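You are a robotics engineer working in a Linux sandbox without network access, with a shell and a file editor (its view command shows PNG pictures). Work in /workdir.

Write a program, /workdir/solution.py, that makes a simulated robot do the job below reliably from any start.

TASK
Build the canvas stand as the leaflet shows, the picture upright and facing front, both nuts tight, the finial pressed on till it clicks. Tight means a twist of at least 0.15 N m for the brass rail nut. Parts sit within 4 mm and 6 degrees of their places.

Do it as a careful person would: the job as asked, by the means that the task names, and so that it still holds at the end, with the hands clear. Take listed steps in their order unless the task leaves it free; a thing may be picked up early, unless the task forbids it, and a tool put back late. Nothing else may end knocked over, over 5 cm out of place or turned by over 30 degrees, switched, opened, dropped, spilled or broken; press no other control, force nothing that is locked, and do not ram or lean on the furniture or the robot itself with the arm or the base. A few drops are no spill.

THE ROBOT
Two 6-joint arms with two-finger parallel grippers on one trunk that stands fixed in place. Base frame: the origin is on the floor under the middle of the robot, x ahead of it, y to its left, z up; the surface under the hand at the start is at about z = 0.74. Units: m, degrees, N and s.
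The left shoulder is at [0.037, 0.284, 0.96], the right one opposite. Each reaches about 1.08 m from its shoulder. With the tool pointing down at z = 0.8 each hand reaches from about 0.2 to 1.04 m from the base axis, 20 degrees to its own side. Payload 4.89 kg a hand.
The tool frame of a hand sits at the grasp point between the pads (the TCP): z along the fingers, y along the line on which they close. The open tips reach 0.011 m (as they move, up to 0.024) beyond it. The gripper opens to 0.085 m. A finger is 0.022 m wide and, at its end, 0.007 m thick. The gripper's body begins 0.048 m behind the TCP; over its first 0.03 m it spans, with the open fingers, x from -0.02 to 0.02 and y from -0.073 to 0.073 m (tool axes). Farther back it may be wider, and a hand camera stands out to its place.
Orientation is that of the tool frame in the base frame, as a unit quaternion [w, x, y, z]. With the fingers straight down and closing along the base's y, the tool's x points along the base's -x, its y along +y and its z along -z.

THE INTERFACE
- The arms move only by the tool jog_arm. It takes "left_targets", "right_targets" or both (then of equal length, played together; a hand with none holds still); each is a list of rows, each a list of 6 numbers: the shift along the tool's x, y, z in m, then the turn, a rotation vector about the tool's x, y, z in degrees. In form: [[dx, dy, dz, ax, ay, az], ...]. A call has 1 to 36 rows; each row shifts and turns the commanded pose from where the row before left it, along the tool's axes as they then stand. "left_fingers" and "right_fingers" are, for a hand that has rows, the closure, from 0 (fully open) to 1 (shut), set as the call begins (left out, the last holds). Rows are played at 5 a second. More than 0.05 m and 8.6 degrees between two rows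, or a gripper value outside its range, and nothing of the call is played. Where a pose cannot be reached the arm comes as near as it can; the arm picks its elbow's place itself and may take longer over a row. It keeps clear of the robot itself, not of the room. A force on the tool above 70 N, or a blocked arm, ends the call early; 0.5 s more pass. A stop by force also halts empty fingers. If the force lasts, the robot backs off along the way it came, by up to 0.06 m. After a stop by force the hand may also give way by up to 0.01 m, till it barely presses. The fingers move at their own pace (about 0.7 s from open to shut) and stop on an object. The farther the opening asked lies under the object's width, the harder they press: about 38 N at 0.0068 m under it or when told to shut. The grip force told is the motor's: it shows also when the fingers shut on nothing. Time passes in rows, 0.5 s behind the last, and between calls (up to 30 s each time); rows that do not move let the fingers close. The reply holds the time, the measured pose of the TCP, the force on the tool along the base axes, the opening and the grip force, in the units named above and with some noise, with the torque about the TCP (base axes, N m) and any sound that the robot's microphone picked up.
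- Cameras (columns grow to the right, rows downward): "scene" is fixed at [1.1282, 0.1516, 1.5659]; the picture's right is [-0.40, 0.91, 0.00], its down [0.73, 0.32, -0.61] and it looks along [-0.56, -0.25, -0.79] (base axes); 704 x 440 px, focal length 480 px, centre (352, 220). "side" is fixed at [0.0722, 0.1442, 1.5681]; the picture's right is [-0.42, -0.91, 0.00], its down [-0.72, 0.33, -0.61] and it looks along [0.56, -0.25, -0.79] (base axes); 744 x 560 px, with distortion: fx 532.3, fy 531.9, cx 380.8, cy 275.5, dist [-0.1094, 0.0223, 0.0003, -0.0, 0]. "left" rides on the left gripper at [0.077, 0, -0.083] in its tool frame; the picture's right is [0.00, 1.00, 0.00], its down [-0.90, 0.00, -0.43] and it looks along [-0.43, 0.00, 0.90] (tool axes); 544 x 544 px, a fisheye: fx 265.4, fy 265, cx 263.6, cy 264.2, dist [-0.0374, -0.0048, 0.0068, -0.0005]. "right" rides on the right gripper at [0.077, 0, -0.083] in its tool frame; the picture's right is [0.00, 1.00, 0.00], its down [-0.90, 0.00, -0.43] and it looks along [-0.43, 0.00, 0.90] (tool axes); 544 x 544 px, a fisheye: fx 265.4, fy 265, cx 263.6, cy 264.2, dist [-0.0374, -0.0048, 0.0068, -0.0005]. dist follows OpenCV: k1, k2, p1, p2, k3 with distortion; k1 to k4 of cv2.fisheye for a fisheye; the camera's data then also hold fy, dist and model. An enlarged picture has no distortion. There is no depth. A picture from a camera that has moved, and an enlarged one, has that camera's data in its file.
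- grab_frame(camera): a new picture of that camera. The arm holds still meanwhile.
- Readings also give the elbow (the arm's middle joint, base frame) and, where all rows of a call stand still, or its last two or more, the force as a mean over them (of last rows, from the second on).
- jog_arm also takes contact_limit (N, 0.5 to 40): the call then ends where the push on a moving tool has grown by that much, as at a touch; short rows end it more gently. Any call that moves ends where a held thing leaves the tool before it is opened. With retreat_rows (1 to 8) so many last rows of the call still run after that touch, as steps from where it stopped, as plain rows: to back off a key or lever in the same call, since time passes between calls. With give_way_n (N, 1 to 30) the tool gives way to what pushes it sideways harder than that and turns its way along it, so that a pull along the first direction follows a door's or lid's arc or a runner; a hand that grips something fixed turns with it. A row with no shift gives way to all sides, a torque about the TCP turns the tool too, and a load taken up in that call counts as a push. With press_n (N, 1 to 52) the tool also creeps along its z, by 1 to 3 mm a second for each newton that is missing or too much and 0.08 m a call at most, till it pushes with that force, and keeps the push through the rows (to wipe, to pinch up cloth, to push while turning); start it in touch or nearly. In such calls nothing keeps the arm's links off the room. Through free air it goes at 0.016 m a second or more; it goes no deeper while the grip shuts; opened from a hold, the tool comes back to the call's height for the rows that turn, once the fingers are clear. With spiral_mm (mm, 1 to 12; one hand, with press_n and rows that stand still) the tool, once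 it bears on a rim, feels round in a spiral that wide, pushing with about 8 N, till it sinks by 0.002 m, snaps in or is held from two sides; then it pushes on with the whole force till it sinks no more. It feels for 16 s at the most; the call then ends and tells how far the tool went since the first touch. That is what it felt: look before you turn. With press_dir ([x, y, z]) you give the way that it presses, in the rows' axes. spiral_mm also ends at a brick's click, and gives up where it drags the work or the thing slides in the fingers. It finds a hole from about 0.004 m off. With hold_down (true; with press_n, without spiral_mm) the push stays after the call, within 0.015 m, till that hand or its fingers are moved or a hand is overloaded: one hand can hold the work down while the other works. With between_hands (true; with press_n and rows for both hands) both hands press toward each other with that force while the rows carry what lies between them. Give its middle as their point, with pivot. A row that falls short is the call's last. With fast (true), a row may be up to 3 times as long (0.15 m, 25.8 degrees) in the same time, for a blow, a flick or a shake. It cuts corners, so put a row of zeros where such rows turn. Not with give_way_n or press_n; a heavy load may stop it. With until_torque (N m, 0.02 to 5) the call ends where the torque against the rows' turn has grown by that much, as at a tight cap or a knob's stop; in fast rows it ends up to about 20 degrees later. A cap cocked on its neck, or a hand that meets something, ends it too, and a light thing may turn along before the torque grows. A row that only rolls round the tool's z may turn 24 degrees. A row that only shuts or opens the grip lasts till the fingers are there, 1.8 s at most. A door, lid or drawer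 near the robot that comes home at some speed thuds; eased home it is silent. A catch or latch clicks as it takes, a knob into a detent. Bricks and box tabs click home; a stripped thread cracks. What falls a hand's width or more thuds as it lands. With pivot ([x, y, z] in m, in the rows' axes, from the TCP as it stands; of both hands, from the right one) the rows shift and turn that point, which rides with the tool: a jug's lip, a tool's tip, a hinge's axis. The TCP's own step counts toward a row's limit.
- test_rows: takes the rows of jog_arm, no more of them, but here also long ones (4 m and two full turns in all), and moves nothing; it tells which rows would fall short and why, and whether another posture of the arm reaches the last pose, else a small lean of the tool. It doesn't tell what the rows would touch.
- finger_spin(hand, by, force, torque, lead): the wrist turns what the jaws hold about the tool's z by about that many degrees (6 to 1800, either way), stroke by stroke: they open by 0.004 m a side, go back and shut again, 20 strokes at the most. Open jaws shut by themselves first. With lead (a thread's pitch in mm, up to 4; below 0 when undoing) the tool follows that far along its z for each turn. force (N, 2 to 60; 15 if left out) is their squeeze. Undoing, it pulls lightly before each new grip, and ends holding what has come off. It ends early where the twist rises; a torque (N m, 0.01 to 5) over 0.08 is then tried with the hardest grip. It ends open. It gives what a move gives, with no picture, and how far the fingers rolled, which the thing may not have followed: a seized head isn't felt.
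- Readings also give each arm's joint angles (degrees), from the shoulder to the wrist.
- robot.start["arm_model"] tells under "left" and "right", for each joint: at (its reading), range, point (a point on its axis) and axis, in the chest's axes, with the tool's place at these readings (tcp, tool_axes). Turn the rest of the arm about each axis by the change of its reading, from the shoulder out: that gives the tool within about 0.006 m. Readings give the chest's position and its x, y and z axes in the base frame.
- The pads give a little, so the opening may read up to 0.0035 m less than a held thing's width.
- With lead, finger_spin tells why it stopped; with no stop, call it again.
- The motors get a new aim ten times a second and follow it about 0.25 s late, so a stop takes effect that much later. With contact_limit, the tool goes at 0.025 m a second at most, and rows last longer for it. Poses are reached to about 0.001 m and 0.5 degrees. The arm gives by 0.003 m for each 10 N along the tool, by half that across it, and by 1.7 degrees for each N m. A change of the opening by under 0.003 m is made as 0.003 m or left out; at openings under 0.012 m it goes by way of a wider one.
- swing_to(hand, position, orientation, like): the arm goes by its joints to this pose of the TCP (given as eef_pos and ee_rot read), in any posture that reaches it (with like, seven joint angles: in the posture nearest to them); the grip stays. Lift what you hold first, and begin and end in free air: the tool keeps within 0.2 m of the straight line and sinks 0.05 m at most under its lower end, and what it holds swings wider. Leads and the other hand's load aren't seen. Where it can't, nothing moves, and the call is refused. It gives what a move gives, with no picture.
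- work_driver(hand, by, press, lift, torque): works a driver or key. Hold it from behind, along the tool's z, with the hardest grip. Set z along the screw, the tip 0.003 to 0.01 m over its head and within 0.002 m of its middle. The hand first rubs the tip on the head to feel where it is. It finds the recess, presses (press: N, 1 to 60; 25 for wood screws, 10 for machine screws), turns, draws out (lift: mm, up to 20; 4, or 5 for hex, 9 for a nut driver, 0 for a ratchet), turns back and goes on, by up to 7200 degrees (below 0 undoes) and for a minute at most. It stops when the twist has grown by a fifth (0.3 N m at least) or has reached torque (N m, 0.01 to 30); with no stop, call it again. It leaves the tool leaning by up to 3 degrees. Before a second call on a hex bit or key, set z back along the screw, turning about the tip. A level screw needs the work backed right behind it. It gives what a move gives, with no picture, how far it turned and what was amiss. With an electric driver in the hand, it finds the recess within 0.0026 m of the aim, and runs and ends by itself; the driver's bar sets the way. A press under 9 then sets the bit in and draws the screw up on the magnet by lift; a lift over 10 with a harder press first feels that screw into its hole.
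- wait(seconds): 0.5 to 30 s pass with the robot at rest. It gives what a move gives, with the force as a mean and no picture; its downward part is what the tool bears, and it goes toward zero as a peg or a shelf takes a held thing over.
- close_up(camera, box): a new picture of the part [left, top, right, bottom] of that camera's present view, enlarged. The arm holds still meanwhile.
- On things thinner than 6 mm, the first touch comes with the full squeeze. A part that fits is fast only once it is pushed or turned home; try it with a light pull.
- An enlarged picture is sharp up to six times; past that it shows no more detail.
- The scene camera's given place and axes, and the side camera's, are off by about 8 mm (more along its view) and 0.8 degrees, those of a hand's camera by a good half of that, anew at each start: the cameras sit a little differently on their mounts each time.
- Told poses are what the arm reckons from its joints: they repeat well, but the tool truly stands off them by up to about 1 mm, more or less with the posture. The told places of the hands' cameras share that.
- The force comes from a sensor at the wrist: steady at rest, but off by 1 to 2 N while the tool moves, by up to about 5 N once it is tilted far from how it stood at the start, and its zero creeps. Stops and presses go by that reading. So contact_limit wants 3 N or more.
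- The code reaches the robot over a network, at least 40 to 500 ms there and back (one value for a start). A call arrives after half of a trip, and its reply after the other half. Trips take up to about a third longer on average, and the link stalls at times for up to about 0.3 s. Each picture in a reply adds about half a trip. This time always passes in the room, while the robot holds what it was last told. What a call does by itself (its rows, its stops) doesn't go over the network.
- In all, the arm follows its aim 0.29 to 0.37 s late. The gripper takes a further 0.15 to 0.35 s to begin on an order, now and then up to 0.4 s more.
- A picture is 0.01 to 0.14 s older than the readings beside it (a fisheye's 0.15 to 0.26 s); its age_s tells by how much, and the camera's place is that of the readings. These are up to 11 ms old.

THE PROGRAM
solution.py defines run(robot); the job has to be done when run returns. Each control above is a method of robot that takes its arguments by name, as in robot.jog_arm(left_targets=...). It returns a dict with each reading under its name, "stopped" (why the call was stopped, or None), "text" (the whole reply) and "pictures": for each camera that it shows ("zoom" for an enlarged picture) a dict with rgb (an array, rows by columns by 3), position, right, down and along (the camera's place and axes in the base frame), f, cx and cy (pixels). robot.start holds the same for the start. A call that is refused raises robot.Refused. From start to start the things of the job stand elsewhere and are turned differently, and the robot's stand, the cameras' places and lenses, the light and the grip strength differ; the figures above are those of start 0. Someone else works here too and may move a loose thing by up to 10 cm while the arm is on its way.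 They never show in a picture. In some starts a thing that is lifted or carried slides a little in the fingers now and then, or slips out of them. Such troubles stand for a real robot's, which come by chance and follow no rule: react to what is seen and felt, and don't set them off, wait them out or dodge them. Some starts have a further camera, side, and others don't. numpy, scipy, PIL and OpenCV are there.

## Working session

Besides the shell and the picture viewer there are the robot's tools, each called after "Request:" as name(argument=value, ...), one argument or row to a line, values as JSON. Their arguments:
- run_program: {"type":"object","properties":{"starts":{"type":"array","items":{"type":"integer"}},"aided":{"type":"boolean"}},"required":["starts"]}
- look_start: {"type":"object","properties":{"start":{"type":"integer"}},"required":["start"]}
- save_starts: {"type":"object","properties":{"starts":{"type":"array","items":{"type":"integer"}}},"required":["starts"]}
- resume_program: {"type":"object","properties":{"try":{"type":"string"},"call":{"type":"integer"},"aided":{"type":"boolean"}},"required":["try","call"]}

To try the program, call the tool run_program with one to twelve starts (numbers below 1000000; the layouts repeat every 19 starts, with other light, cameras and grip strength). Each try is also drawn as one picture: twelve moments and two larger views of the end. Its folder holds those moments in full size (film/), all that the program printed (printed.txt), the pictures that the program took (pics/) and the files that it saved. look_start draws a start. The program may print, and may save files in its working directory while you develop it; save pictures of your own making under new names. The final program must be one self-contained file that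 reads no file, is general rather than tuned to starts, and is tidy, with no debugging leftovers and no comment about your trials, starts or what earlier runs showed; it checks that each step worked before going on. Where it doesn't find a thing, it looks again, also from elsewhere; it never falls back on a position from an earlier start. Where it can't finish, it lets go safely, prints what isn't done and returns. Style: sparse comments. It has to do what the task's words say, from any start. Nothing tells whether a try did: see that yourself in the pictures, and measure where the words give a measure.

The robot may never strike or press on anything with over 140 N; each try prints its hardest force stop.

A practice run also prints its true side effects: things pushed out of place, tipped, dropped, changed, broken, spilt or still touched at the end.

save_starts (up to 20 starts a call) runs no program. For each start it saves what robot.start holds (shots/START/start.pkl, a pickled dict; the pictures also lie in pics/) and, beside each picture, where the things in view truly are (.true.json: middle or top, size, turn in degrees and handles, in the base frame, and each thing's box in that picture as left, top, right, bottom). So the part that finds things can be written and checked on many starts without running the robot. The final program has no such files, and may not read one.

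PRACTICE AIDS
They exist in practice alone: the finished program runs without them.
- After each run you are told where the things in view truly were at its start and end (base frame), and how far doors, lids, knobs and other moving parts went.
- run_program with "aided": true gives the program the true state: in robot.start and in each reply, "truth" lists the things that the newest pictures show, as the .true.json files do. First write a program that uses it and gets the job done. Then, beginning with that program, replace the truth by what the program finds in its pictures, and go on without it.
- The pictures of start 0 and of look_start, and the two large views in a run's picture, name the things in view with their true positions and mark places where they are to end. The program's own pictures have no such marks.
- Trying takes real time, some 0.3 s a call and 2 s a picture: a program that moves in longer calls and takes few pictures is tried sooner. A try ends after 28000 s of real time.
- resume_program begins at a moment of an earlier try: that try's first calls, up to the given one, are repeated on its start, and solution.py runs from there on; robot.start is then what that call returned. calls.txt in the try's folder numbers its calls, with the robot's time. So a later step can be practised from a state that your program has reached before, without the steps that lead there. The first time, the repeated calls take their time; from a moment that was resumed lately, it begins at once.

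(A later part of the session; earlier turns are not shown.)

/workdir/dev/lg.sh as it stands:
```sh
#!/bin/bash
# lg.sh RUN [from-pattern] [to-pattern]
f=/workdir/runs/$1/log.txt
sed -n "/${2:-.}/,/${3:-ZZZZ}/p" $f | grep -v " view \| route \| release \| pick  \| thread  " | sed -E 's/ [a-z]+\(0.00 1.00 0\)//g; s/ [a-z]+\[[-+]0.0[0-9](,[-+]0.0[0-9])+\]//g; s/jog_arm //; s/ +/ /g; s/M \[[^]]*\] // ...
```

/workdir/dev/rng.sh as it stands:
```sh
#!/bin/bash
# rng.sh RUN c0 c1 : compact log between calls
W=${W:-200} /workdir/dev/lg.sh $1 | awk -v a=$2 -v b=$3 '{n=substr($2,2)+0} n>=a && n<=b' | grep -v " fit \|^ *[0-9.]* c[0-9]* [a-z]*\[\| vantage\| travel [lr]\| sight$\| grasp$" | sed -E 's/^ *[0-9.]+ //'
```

View /tmp/m.png

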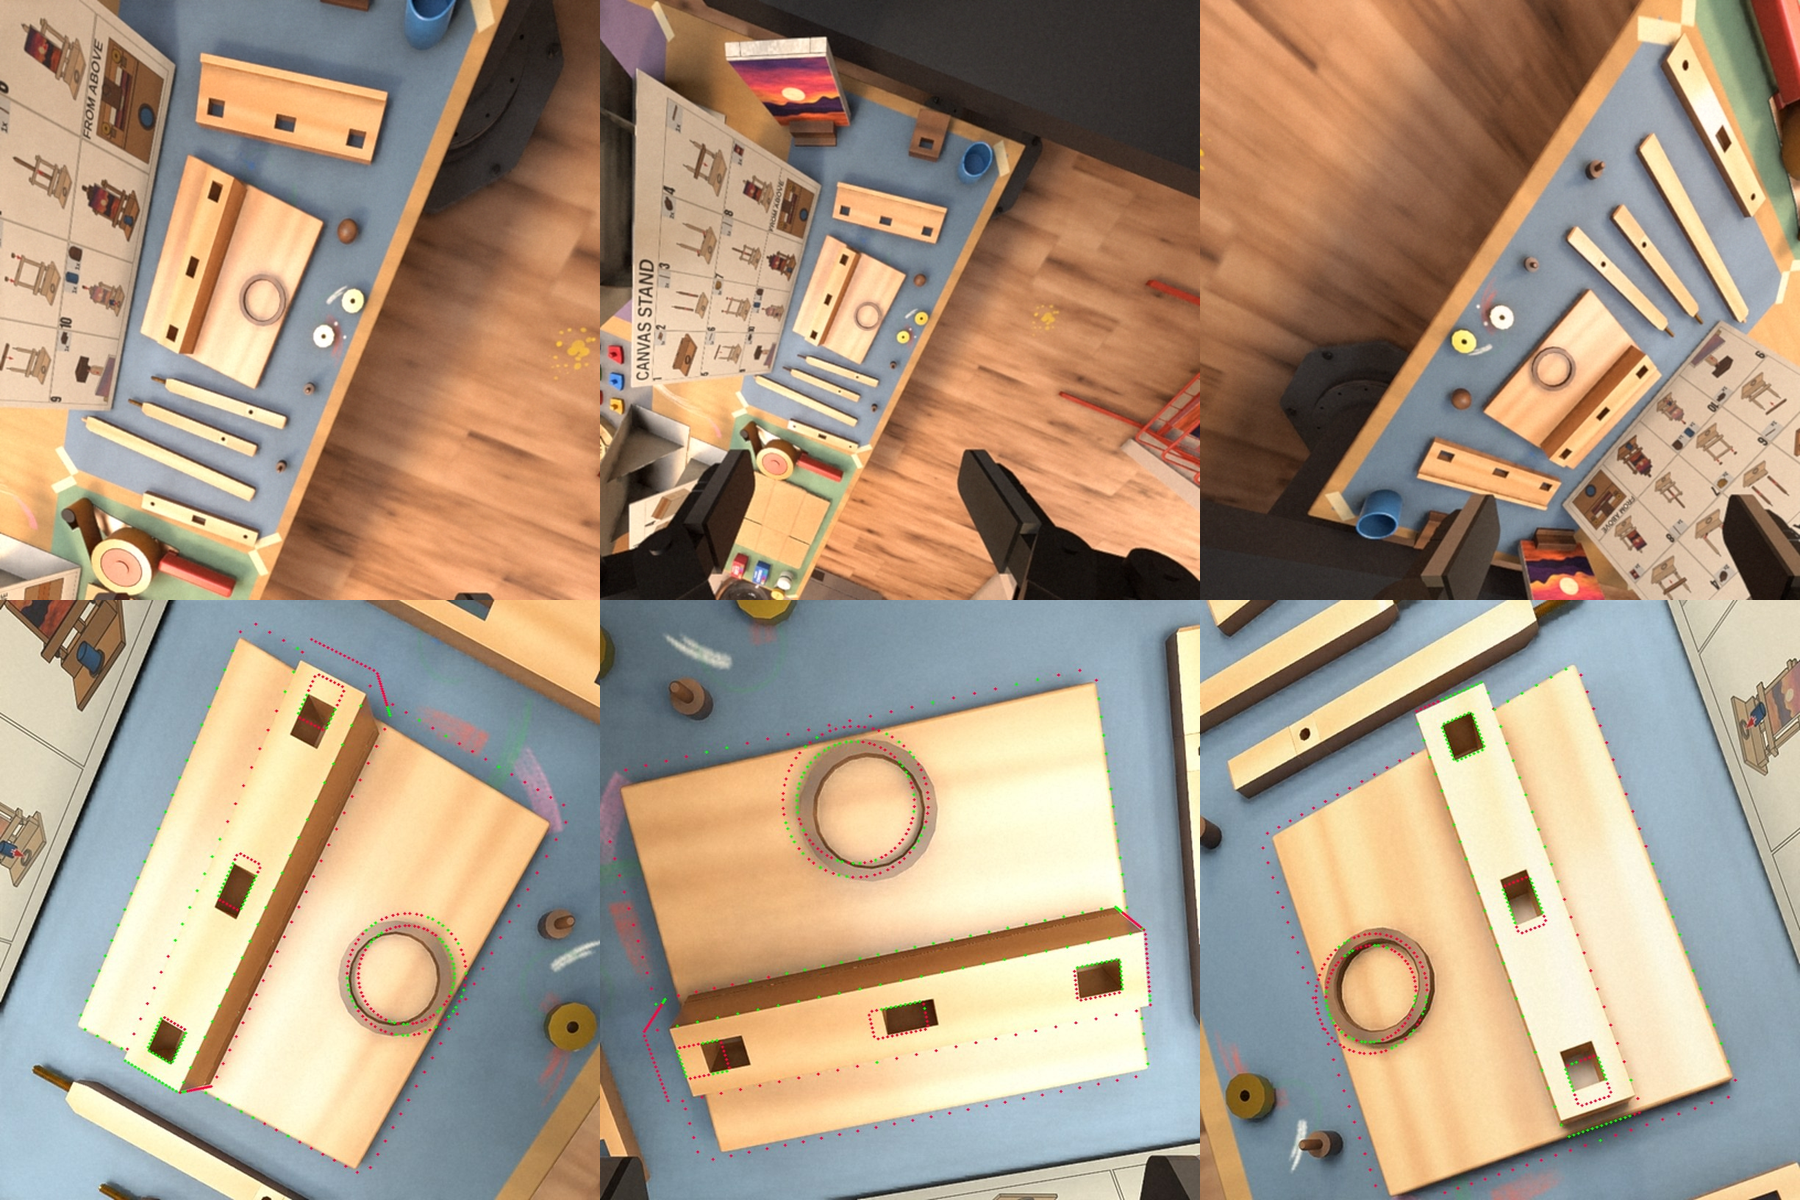

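```bash
cd /workdir; W=220 dev/rng.sh 030_start1029 140 175 | head -60; cat /tmp/slips.py | head -40
```

```text
c140 l 1 d [0 0 0] {'left_fingers': 0.73} -> [609.8 18.1 882.3] F [ 1.6 -1.8 -2.1] w 23.5/0 
c141 l 19 d [262.9 -19.6 19.3] -> [686.7 269.6 814.1] F [-2.3 -2.3 -0.5] w 23.5/0 
c142 refit 83 views [55] peg(0.80 0.79 49) by [ 0.5 -0.4 0.3 -0. 0. -0. ]
c143 l 10 d [ 0.1 -0.9 41. ] {'lim': 8} -> [677. 240.6 786.3] F [-2.2 -2.1 -0.5] w 23.5/0 
c144 refit 84 views [56] peg(0.86 0.76 48) by [-0.4 0.4 0.1 -0. -0. 0. ]
c145 l 7 d [ 0.4 0.2 28. ] {'lim': 5} -> [672. 221.7 766.3] F [-2.3 -2.5 -0.7] w 23.5/0 
c146 l 1 d [0 0 0] {'left_fingers': 0.90} -> [672. 221.7 766.3] F [-2.2 -2.2 -0.7] w 14.7/28 
c147 l 5 d [-40. 0.1 -37.8] -> [672.1 221.8 821.3] F [-2.1 -2. -0.3] w 14.7/28 
c148 r 22 d [ -26. -606.2 -365.6] -> [ 529.5 -584.4 1244.9] F [ 0.3 -0.1 -0.1] w 85.3/0 
c149 l 31 d [-33.6 47. 65.8] -> [758. 110.6 822. ] F [-0.9 -2.4 -1.3] w 14.7/28 
c150 refit 86 views [57] peg(0.72 0.06 23) by [-0.6 -0. 0.5 0. 0.7 -0. ]
c151 l 10 d [-30.5 -0.2 33.5] {'lim': 5} -> [757.3 110.6 777.1] F [-0.9 -3.6 -1.2] w 14.7/28 
c152 l 17 d [-10.5 -0.2 12.2] {'lim': 3.5} -> [757.4 110.4 768.3] F [-0.8 -3.1 -0.5] w 14.7/28 row 14 TOUCH
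c153 l 1 d [0 0 0] {'left_fingers': 0.73} -> [757.4 110.3 768.3] F [-0.9 -2.6 -1.5] w 23.5/0 
c154 l 7 d [ 0. -0. -70.] -> [740. 154.8 819.3] F [-0.5 -3.6 -1.1] w 23.5/0 
c154 set_down
c154 plan peg left cost 1.7 w 15 at [14.3 14.3 -1.8] z [-0.1 0.2 -1. ] cam [ 0.3 -0.9 -0.3] skew 0 stop False
c155 l 1 d [0 0 0] {'left_fingers': 0.73} -> [740. 154.6 819.4] F [-0.7 -3.6 -1. ] w 23.5/0 
c156 l 13 d [87. 0.9 21.7] -> [773.8 68.1 835.4] F [ 0.5 0.7 -0.4] w 23.5/0 
c157 refit 87 views [58] peg(0.82 0.88 42) by [-0.6 0.3 -0.1 -0. -0. 0.2]
c158 l 10 d [-0.6 1. 42.5] {'lim': 8} -> [769.1 78.6 794.6] F [0.8 0.5 0.4] w 23.5/0 
c159 refit 88 views [59] peg(0.78 0.82 40) by [ 0. -0. 0. -0. -0. -0.2]
c160 l 8 d [-0.3 0.2 28.4] {'lim': 5} -> [766.7 85.6 767.8] F [0.6 0.3 0. ] w 23.5/0 
c161 l 1 d [0 0 0] {'left_fingers': 0.90} -> [766.5 85.5 767.3] F [ 0.8 1. -0.2] w 14.5/28 
c162 l 5 d [-14.3 -0.2 -53.1] -> [765.8 86. 821.9] F [ 1.5 1. -1. ] w 14.5/28 
c163 l 32 d [ 53.6 8.2 101.3] -> [691. 137.1 816.6] F [-0.2 0.7 0.5] w 8.0/0 heard: thud row 12 the held thing left the tool; the commanded pose is now the measured one
c164 wait r 1 d [0 0 0] {'seconds': 0.5} -> [ 529.4 -584.3 1244.7] F [0. 0.2 0. ] w 85.3/0 heard: thud
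c164 !! travel Slipped the part left the fingers
c164 !! approach Slipped the part left the fingers
c164 PRINT Setback: the part left the fingers
c164 unload
c165 l 1 d [0 0 0] {'left_fingers': 0.73} -> [691.1 137. 816.6] F [-0.1 0.8 0.8] w 22.9/0 heard: thud
c166 l 6 d [ 0. 0. -60.] -> [709.7 129.6 873.2] F [-0.5 0.9 0. ] w 22.9/0 
c167 l 8 d [-132.5 97.6 -128. ] -> [757.1 315.1 967.5] F [-1.5 -1.8 -0.6] w 22.9/0 
c169 l 7 d [101.7 -56.5 -5.2] -> [ 737.5 209.6 1019.1] F [-0.3 -0.6 -0.2] w 22.9/0 
c170 refit 89 views [60, 61] peg(0.38 0.01 26) by [ 0. 0. 0. -0. -0. 0.]
c170 refit 90 views [60, 61] peg(0.45 -0.00 18) by [ 0. -0. 0. 0. 0. -0.]
c170 locate peg [60, 61] (0.21 0.18 22) [585.4 194.8 747.1] [0.0, 0.0, 1.0] [ 1. -0. -0.]
c171 l 7 d [ 50.8 -98. -80.2] -> [ 786.6 119.2 1108.1] F [ 0.2 -0.8 -0.1] w 22.9/0 
c173 l 5 d [ 44.2 74.5 -10.7] -> [ 698.8 119.1 1110.6] F [ 0.4 -0.7 0.5] w 22.9/0 
c175 l 6 d [88.2 92. 11.7] -> [ 572.5 101.4 1109.4] F [-0.4 -0.2 0.1] w 22.9/0 
import re,glob,sys
for f in sorted(glob.glob('/workdir/runs/02[1-9]_*/log.txt')+glob.glob('/workdir/runs/03*/log.txt')):
    L=open(f).read().split('\n'); plan=None; forced=False
    for i,l in enumerate(L):
        if re.search(r' c\d+ (plan|regrip) ',l) and '!!' not in l: plan=l.split()[3]; forced=False
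        if 'FORCED' in l: forced=True
        if 'PRINT Setback: the part left' in l:
            j=max(k for k in range(i) if 'jog_arm' in L[k]); pos=re.search(r'-> (\[[^]]*\])',L[j]).group(1)
            end=next((k for k in range(i,len(L)) if re.search(r' (refind|recover) ',L[k])),len(L))
            loc=[x for x in L[i:end] if ' locate '+plan in x]
            r=re.search(r'\(.*',loc[-1]).group(0) if loc else ''
            print(f.split('/')[3],'F' if forced else 'real',plan,re.sub(' +',' ',pos),'->',re.sub(' +',' ',r)[:110],len(loc))
```

View /workdir/runs/030_start1029/film.png

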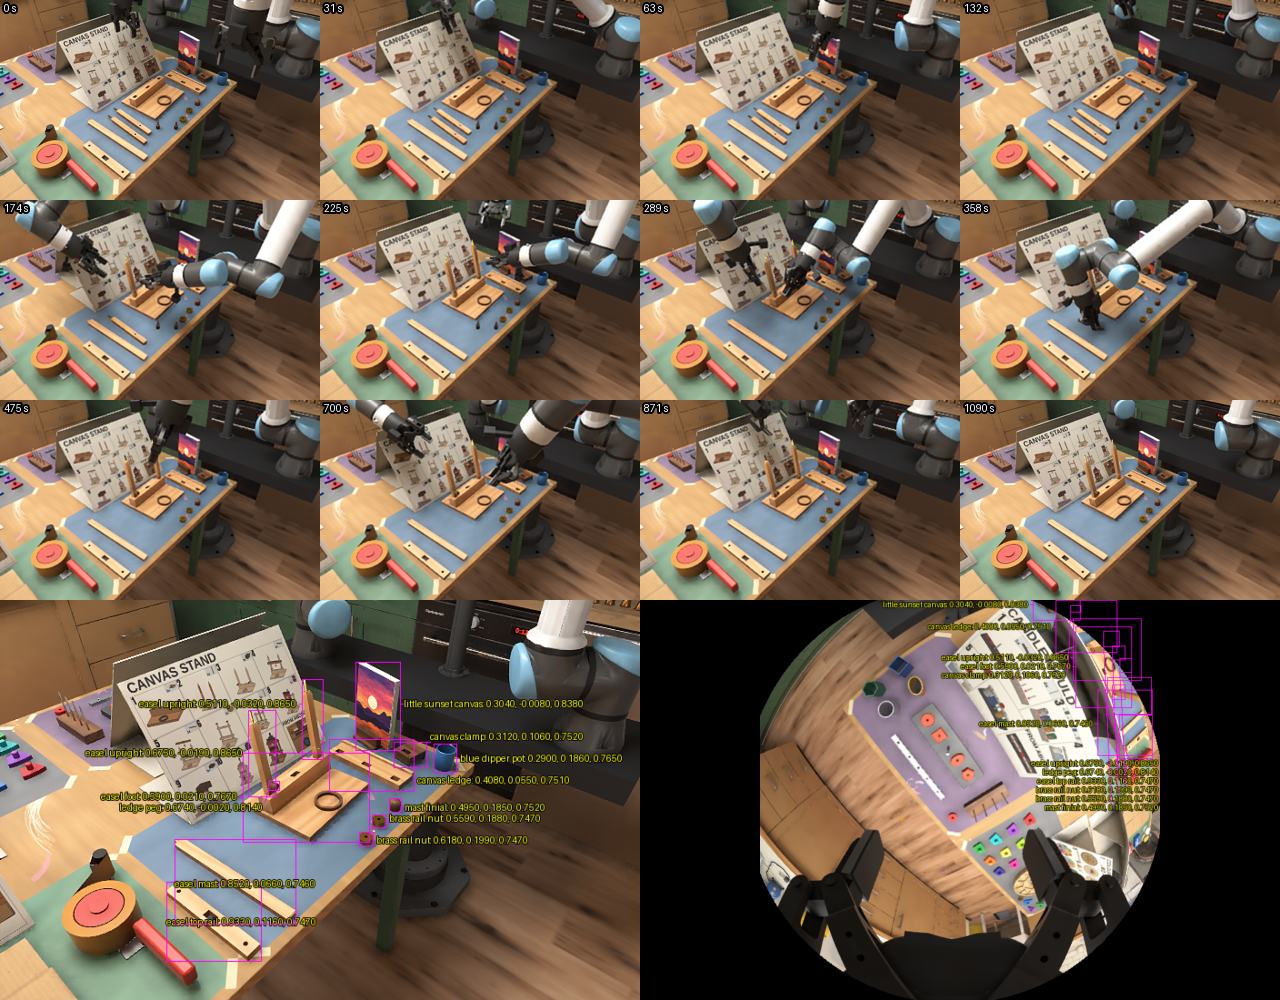

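```bash
cd /workdir; wc -l src/*.py; cat src/e_cell.py
```

```text
   197 src/a_geometry.py
   372 src/b_parts.py
   234 src/c_arm.py
   321 src/d_vision.py
   292 src/e_cell.py
   268 src/f_plan.py
   484 src/g_job.py
  2168 total
# The work place: what is known to be where, and how it is found

ROBOT = [box((-150, 180), (-600, 600), (0, 790)), rod((0, 0, 700), (0, 0, 1800), 70),
         box((-900, -260), (-2000, 2000), (0, 3000))]
LOOSE = ('ledge', 'mast', 'rail', 'upright', 'upright', 'clamp', 'pot', 'nut', 'nut', 'finial', 'peg', 'peg', 'canvas')
WORK_AREA = box((170, 1100), (-600, 500), (-1, 1))
SWEEPS = ((Z, 210, 4), (heading(90, 70), 390, 3), (heading(90, 55), 260, 4), (heading(180, 60), 335, 4))


def square(centre, half):
    return box((-half, half), (-half, half), (-1, 1), shift(*centre[:2], 0))


def along(way):
    """The wish to look from that side."""
    return lambda ways, tools: 4 * (1 - ways @ unit(way))


class Cell:
    def __init__(self, robot):
        self.robot = robot
        self.arms = [Arm(self, 'left', 1), Arm(self, 'right', -1)]
        self.table, self.mat = Body(shift(0, 0, 740)), WORK_AREA
        self.things, self.foot, self.leaflet = [], None, None
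        self.slack, self.snaps = [3, 3, 3, 0.5, 0.5, 0.5], 0
        self.clutter = [box((330, 1600), (-1200, 1200), (0, 280)), box((200, 1600), (-1200, 1200), (0, 195))]

    def call(self, tool, **arguments):
        try:
            reply = getattr(self.robot, tool)(**arguments)
        except self.robot.Refused as refusal:
            raise Trouble('the robot refused a call: %s' % refusal)
        self.snaps += 'heard' in reply['text'] and 'snap' in reply['text']
        if tool != 'close_up':
            for arm in self.arms:
                arm.read(reply)
        return reply

    def other(self, arm):
        return self.arms[arm is self.arms[0]]

    def top(self, sink=0):
        return box((-2000, 2000), (-2000, 2000), (-500, -sink), self.table.T)

    def standing(self, *skip):
        return (ROBOT + [s.at(self.table.T) for s in self.clutter]
                + [s for t in self.things if t not in skip for s in t.solids()])

    @contextmanager
    def supposing(self, things):
        kept, self.things = self.things, things
        try:
            yield
        finally:
            self.things = kept

    def without(self, thing):
        return self.supposing([t for t in self.things if t is not thing])

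    def obstacles(self, *skip):
        return [self.top()] + self.standing(*skip)

    def hazard(self, points):
        """How bad a fall from each point would be: worse from high up, over the stand, and near the mat's edge."""
        points = carry(inv(self.table.T), points)
        outside = self.mat.grown([-30, -55, 2000]).distance(points).clip(0)
        over = box((-130, 130), (-70, 200), (0, 2000), self.foot.T).distance(points) < 0
        return (0.3 + points[:, 2].clip(0) / 100) * (1 + over + outside / 15)

    def look(self, *targets):
        """A picture for each pair of an arm and points."""
        tools, views = {arm: Body(arm.T) for arm in self.arms}, []
        for arm, points in targets:
            picture = self.call('close_up', camera=arm.name, box=arm.window(points))['pictures']['zoom']
            views.append(View(arm, picture, tools, arm.solids()[7:-2] + self.other(arm).solids()))
            arm.trim, arm.T = arm.trim @ inv(arm.T) @ tools[arm].T, tools[arm].T
        return views

    def vantage(self, arms, points, ranges, wish, ignore=(), beside=(), aim=14):
        """The arm and the posture from which a camera sees the points best.

        wish prices the directions and tool poses; beside lists postures of the other arm, which else is at rest.
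        """
        az, el, roll, far = np.array(list(itertools.product(
            range(0, 360, 20), (10, 22, 35, 50, 65, 78, 89), range(0, 360, 30), ranges))).T
        ahead = about(2, az) @ about(1, -90 - el)
        ways, cameras = -ahead[:, :, 2], np.tile(SAME, (len(az), 1, 1))
        cameras[:, :3, :3] = ahead @ about(2, roll) @ turn(-aim, 0, 0)[:3, :3]
        cameras[:, :3, 3] = points.mean(0) + far[:, None] * ways
        screens = [s for t in self.things if t not in ignore for s in t.solids()]
        found = []
        for arm in arms:
            tools = cameras @ inv(arm.lens.T)
            q, other = arm.solve(tools), self.other(arm)
            postures = list(beside) or [other.rest]
            cost = wish(ways, tools) + arm.effort(q) + np.abs(q - arm.q).max(1) / 150 + np.abs(far / ranges[0] - 1)
            order = np.argsort(cost)[:min(np.isfinite(cost).sum(), 1200)]
            balls, solids, here = arm.outline(), self.obstacles() + [s for p in postures for s in other.bulk(p)], []
            hiding = screens + other.solids(postures[0])
            for batch in np.array_split(order, len(order) // 60 + 1):
                for i in batch[arm.room(q[batch], balls, solids) > 24]:
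                    if not here or cost[i] < min(here)[0]:
                        here.append((cost[i] + 4 * hidden(cameras[i, :3, 3], points, hiding, 1).mean(), i))
                if here and cost[batch[-1]] >= min(here)[0]:
                    break
            found += [(c, arm, q[i]) for c, i in sorted(here)[:1]]
        if not found:
            raise NoWay('no place to look from')
        return min(found, key=lambda f: f[0])[1:]

    def make_way(self, arm, postures):
        """Sends the other arm to rest if it is near any of the arm's postures."""
        other = self.other(arm)
        if arm.room(postures, arm.outline(), other.bulk()).min() < 20:
            other.travel(other.rest)

    def go(self, arm, q, settle=2):
        """Moves the arm, after sending one or both to rest if there is no way otherwise."""
        for parked in ([], [self.other(arm)], [arm, self.other(arm)]):
            try:
                for idle in parked:
                    idle.travel(idle.rest)
                self.make_way(arm, q)
                return arm.travel(q, settle)
            except NoWay:
                if len(parked) == 2:
                    raise

    def inspect(self, points, ranges, wish=along(Z), arms=None, **options):
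        arm, q = self.vantage(arms or [a for a in self.arms if not a.held], points, ranges, wish, **options)
        self.go(arm, q, 3)
        return self.look((arm, points))[0]

    def locate(self, shape, views, area, known, tumbled=False, pitch=4):
        """The best match for a part in the views, as a thing with its score."""
        spots, solids = grid(area.at(self.table.T), pitch), [s for t in known for s in t.solids()]
        layers = [(spots, [t for t in known if not t.seat and t.shape.name not in ('leaflet', 'canvas')])]
        if tumbled and shape.radius < 45 and any(t.seat for t in known):
            layers.append((spots[self.foot.solids()[0].distance(spots) < 5], [t for t in known if t.seat]))
        for view in views:
            view.prepare(known)
        rated, results = [], []
        for places, things in layers:
            relief = Relief(things, self.table.T[2, 3])
            for rest in shape.rests[:None if tumbled else 1]:
                rated += search(views, shape, rest, places, relief, tumbled, pitch)
        for _, pose in sorted(rated, key=lambda r: -r[0]):
            if clearance(solids, carry(pose, shape.balls[None, :, :3]), shape.balls[:, 3])[0] < -2 * pitch:
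                continue
            thing = Thing(shape, inv(self.table.T) @ pose, self.table)
            near = [v for v in views if v.inside(v.project(thing.middle), -shape.radius / 2)]
            slack = [Knob(v.tools[v.arm], self.slack, start=v.told) for v in near]
            free = propped if thing.perched else lying
            if thing.perched:
                thing.T = spot(near, free(thing), 2)
            reaches = pitch * np.array([1.2, 0.8, 0.5, 0.3, 0.25])
            score = fit(near, [thing], [free(thing)] + slack, known, reaches)[thing]
            if 0.35 < score.share < 0.7 and shape.name in LOOSE:
                score = refit(near, [free(thing, 1.5)] + slack, known)
            if thing.perched:
                thing.settle()
            for knob in slack:
                knob.body.T = knob.start
            results.append((thing, score))
            if len(results) >= 16 or len(results) >= 5 + 3 * tumbled and any(plain(s) for _, s in results):
                break
        return max(results, key=lambda r: r[1].share + 1.5 * min(r[1].worst, 0.4) - 0.04 * r[0].perched,
                   default=(None, Score(0, 0, 0)))

    def find_landmarks(self):
        for x, y in ((620, -60), (500, -250), (750, -200), (500, 200), (800, 200)):
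            view = self.inspect(patch(np.array([x, y, 740]), 370), (640, 580, 700), aim=18)
            foot, score = self.locate(SHAPES['foot'], [view], WORK_AREA, [], pitch=6)
            if score.share < 0.55:
                continue
            view = self.inspect(patch(foot.middle, 580), (640, 580, 700), aim=18)
            leaflet, score = self.locate(SHAPES['leaflet'], [view], square(foot.T[:3, 3], 300), [foot], pitch=8)
            if score.share > 0.45 and score.worst > 0.3 and score.count > 90:
                self.foot, self.leaflet, self.things = foot, leaflet, [foot, leaflet]
                self.clutter[0] = box((-230, 300), (110, 350), (0, 270), leaflet.T)
                return view
        raise Trouble('the foot and the leaflet were not found')

    def calibrate(self):
        """Finds how the hand cameras sit, and the table's height, from views of the foot."""
        foot, views, knobs = self.foot, [], []
        points = foot.corners
        for arm in self.arms:
            before = []
            for height in (1, 1, 0.7, 0.7, 0.7):
                def wish(ways, tools):
                    alike = [np.exp(((tools[:, :3, :3] * T[:3, :3]).sum((1, 2)) - 3) / 1.2) for T in before]
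                    return 6 * np.abs(ways[:, 2] - height) + 4 * sum(alike)

                view = self.inspect(points, (330, 400, 470), wish, [arm], ignore=[foot])
                before.append(arm.T)
                knob = Knob(view.tools[arm], [6, 6, 6, 0.5, 0.5, 0.5])
                view.prepare([])
                seen = foot.parent.pose @ spot([view], Knob(foot, [8, 8, 0, 0, 0, 0.7]))
                view.tools[arm].T = foot.pose @ inv(seen) @ view.tools[arm].T
                if fit([view], [foot], [knob], self.things, (6, 4, 3, 2, 1.3, 1))[foot].share > 0.5:
                    views.append(view)
                    knobs.append(knob)
            if sum(v.arm is arm for v in views) < 3:
                raise Trouble('the %s camera could not be calibrated' % arm.name)
        self.slack = np.array([0.5, 0.5, 0.5, 0.06, 0.06, 0.06])
        for knob in knobs:
            knob.sigma = self.slack
        knobs += [Knob(arm.lens, [4, 4, 4, 0.5, 0.5, 0.5]) for arm in self.arms]
        knobs += [Knob(self.table, [0, 0, 3, 0, 0, 0]), lying(foot, 10, 0, 0)]
        fit(views, [foot], knobs, self.things, (2, 2, 1.5, 1, 1, 0.9))

    def find_mat(self, view):
        """The stretch before the leaflet that shows enough of the mat's blue."""
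        T, xs, ys = self.leaflet.T, np.arange(-600, 601, 5), np.arange(-96, -600, -5)
        gain = view.sample(view.blue(), carry(self.table.T @ T, np.stack(np.meshgrid(xs, ys, [0]), -1)[:, :, 0])) - 0.25
        depth = gain[:, np.abs(xs) < 300].sum(1).cumsum().argmax()
        x0, x1 = (5 * s * gain[:depth, len(xs) // 2::s].sum(0).cumsum().argmax() for s in (-1, 1))
        self.mat = box((x0, x1), (ys[depth], ys[0]), (-1, 1), T)

    def loose(self):
        return [t for t in self.things if t.shape.name in LOOSE and t.parent is self.table]

    def missing(self):
        names = list(LOOSE)
        for thing in self.things:
            if thing.shape.name in names:
                names.remove(thing.shape.name)
        return names

    def confirm(self, thing, views, tumbled):
        """Locates a find anew, with a near look from another side."""
        ways = np.array([unit(v.camera[:3, 3] - thing.middle) for v in views])
        points = np.r_[thing.corners, ball(thing.middle, 35)]
        ranges = 140 + thing.shape.radius * np.array([1.5, 2.2, 3])

        def wish(new, _):
            return 3 * (new @ ways.T).max(1) + 4 * np.abs(new[:, 2] - 0.7)

        with self.supposing(self.things + [thing]), suppress(NoWay):
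            views = views + [self.inspect(points, ranges, wish, ignore=[thing])]
        return self.locate(thing.shape, views, square(thing.middle, 24), self.things, tumbled)

    def gather(self, views, area, tumbled=False):
        """Adds the missing parts that the views show."""
        failed = set()
        for name in self.missing():
            if name in failed:
                continue
            thing, score = self.locate(SHAPES[name], views, area, self.things, tumbled)
            whole = thing and any(v.inside(v.project(thing.corners)).all() for v in views)
            if score.share > 0.42 and (tumbled or not whole or not plain(score)):
                thing, score = self.confirm(thing, views, tumbled)
            if plain(score):
                self.things.append(thing)
                if name == 'canvas' and not any(t.shape.name == 'block' for t in self.things):
                    self.things.append(Thing(SHAPES['block'], thing.T @ shift(0, 0, -8), self.table))
            else:
                failed.add(name)

    def sweep(self, tumbled=False, earlier=()):
        """Looks over the whole mat for the missing parts: from above, more widely, and then from the sides."""
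        area = self.mat.grown([70, 70, 0])
        for way, half, count in SWEEPS:
            if self.missing():
                centres = carry(self.table.T @ area.T, np.linspace(-X, X, count) * (area.half[0] - 170))
                views = [self.inspect(patch(c, half), (470, 420, 530), along(way), aim=18) for c in centres]
                self.gather(views, area, tumbled or way is not Z)
                if earlier:
                    self.gather(earlier, area)

    def survey(self):
        for arm in self.arms:
            arm.nudge(max(1130 - arm.T[2, 3], 0) * Z, 45)
        overview = self.find_landmarks()
        self.calibrate()
        fit([overview], [self.leaflet], [lying(self.leaflet)], self.things, (12, 8, 5, 3, 2))
        self.find_mat(overview)
        self.sweep(earlier=[overview])
        if self.missing():
            raise Trouble('no %s was found' % self.missing()[0])
        self.fence()

    def fence(self):
        """Off the mat there may be other work: low near it, and tall farther out."""
        T, reach = self.mat.T, self.mat.half + [60, 30, 0]
        parts = [carry(inv(self.table.T @ T), t.corners) for t in self.things if t.shape.name in LOOSE]
        points = np.concatenate([[reach, -reach]] + [p + s * np.array([45, 25, 0]) for p in parts for s in (1, -1)])
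        (x0, _, _), (x1, y, _) = points.min(0), points.max(0)
        wide = (-900, 900)
        self.clutter[1:] = [box((x0 - 600, x0), wide, (0, 70), T), box((x1, x1 + 600), wide, (0, 70), T),
                            box(wide, (y, y + 900), (0, 110), T), box((x0 - 900, x0 - 130), wide, (0, 270), T)]
```

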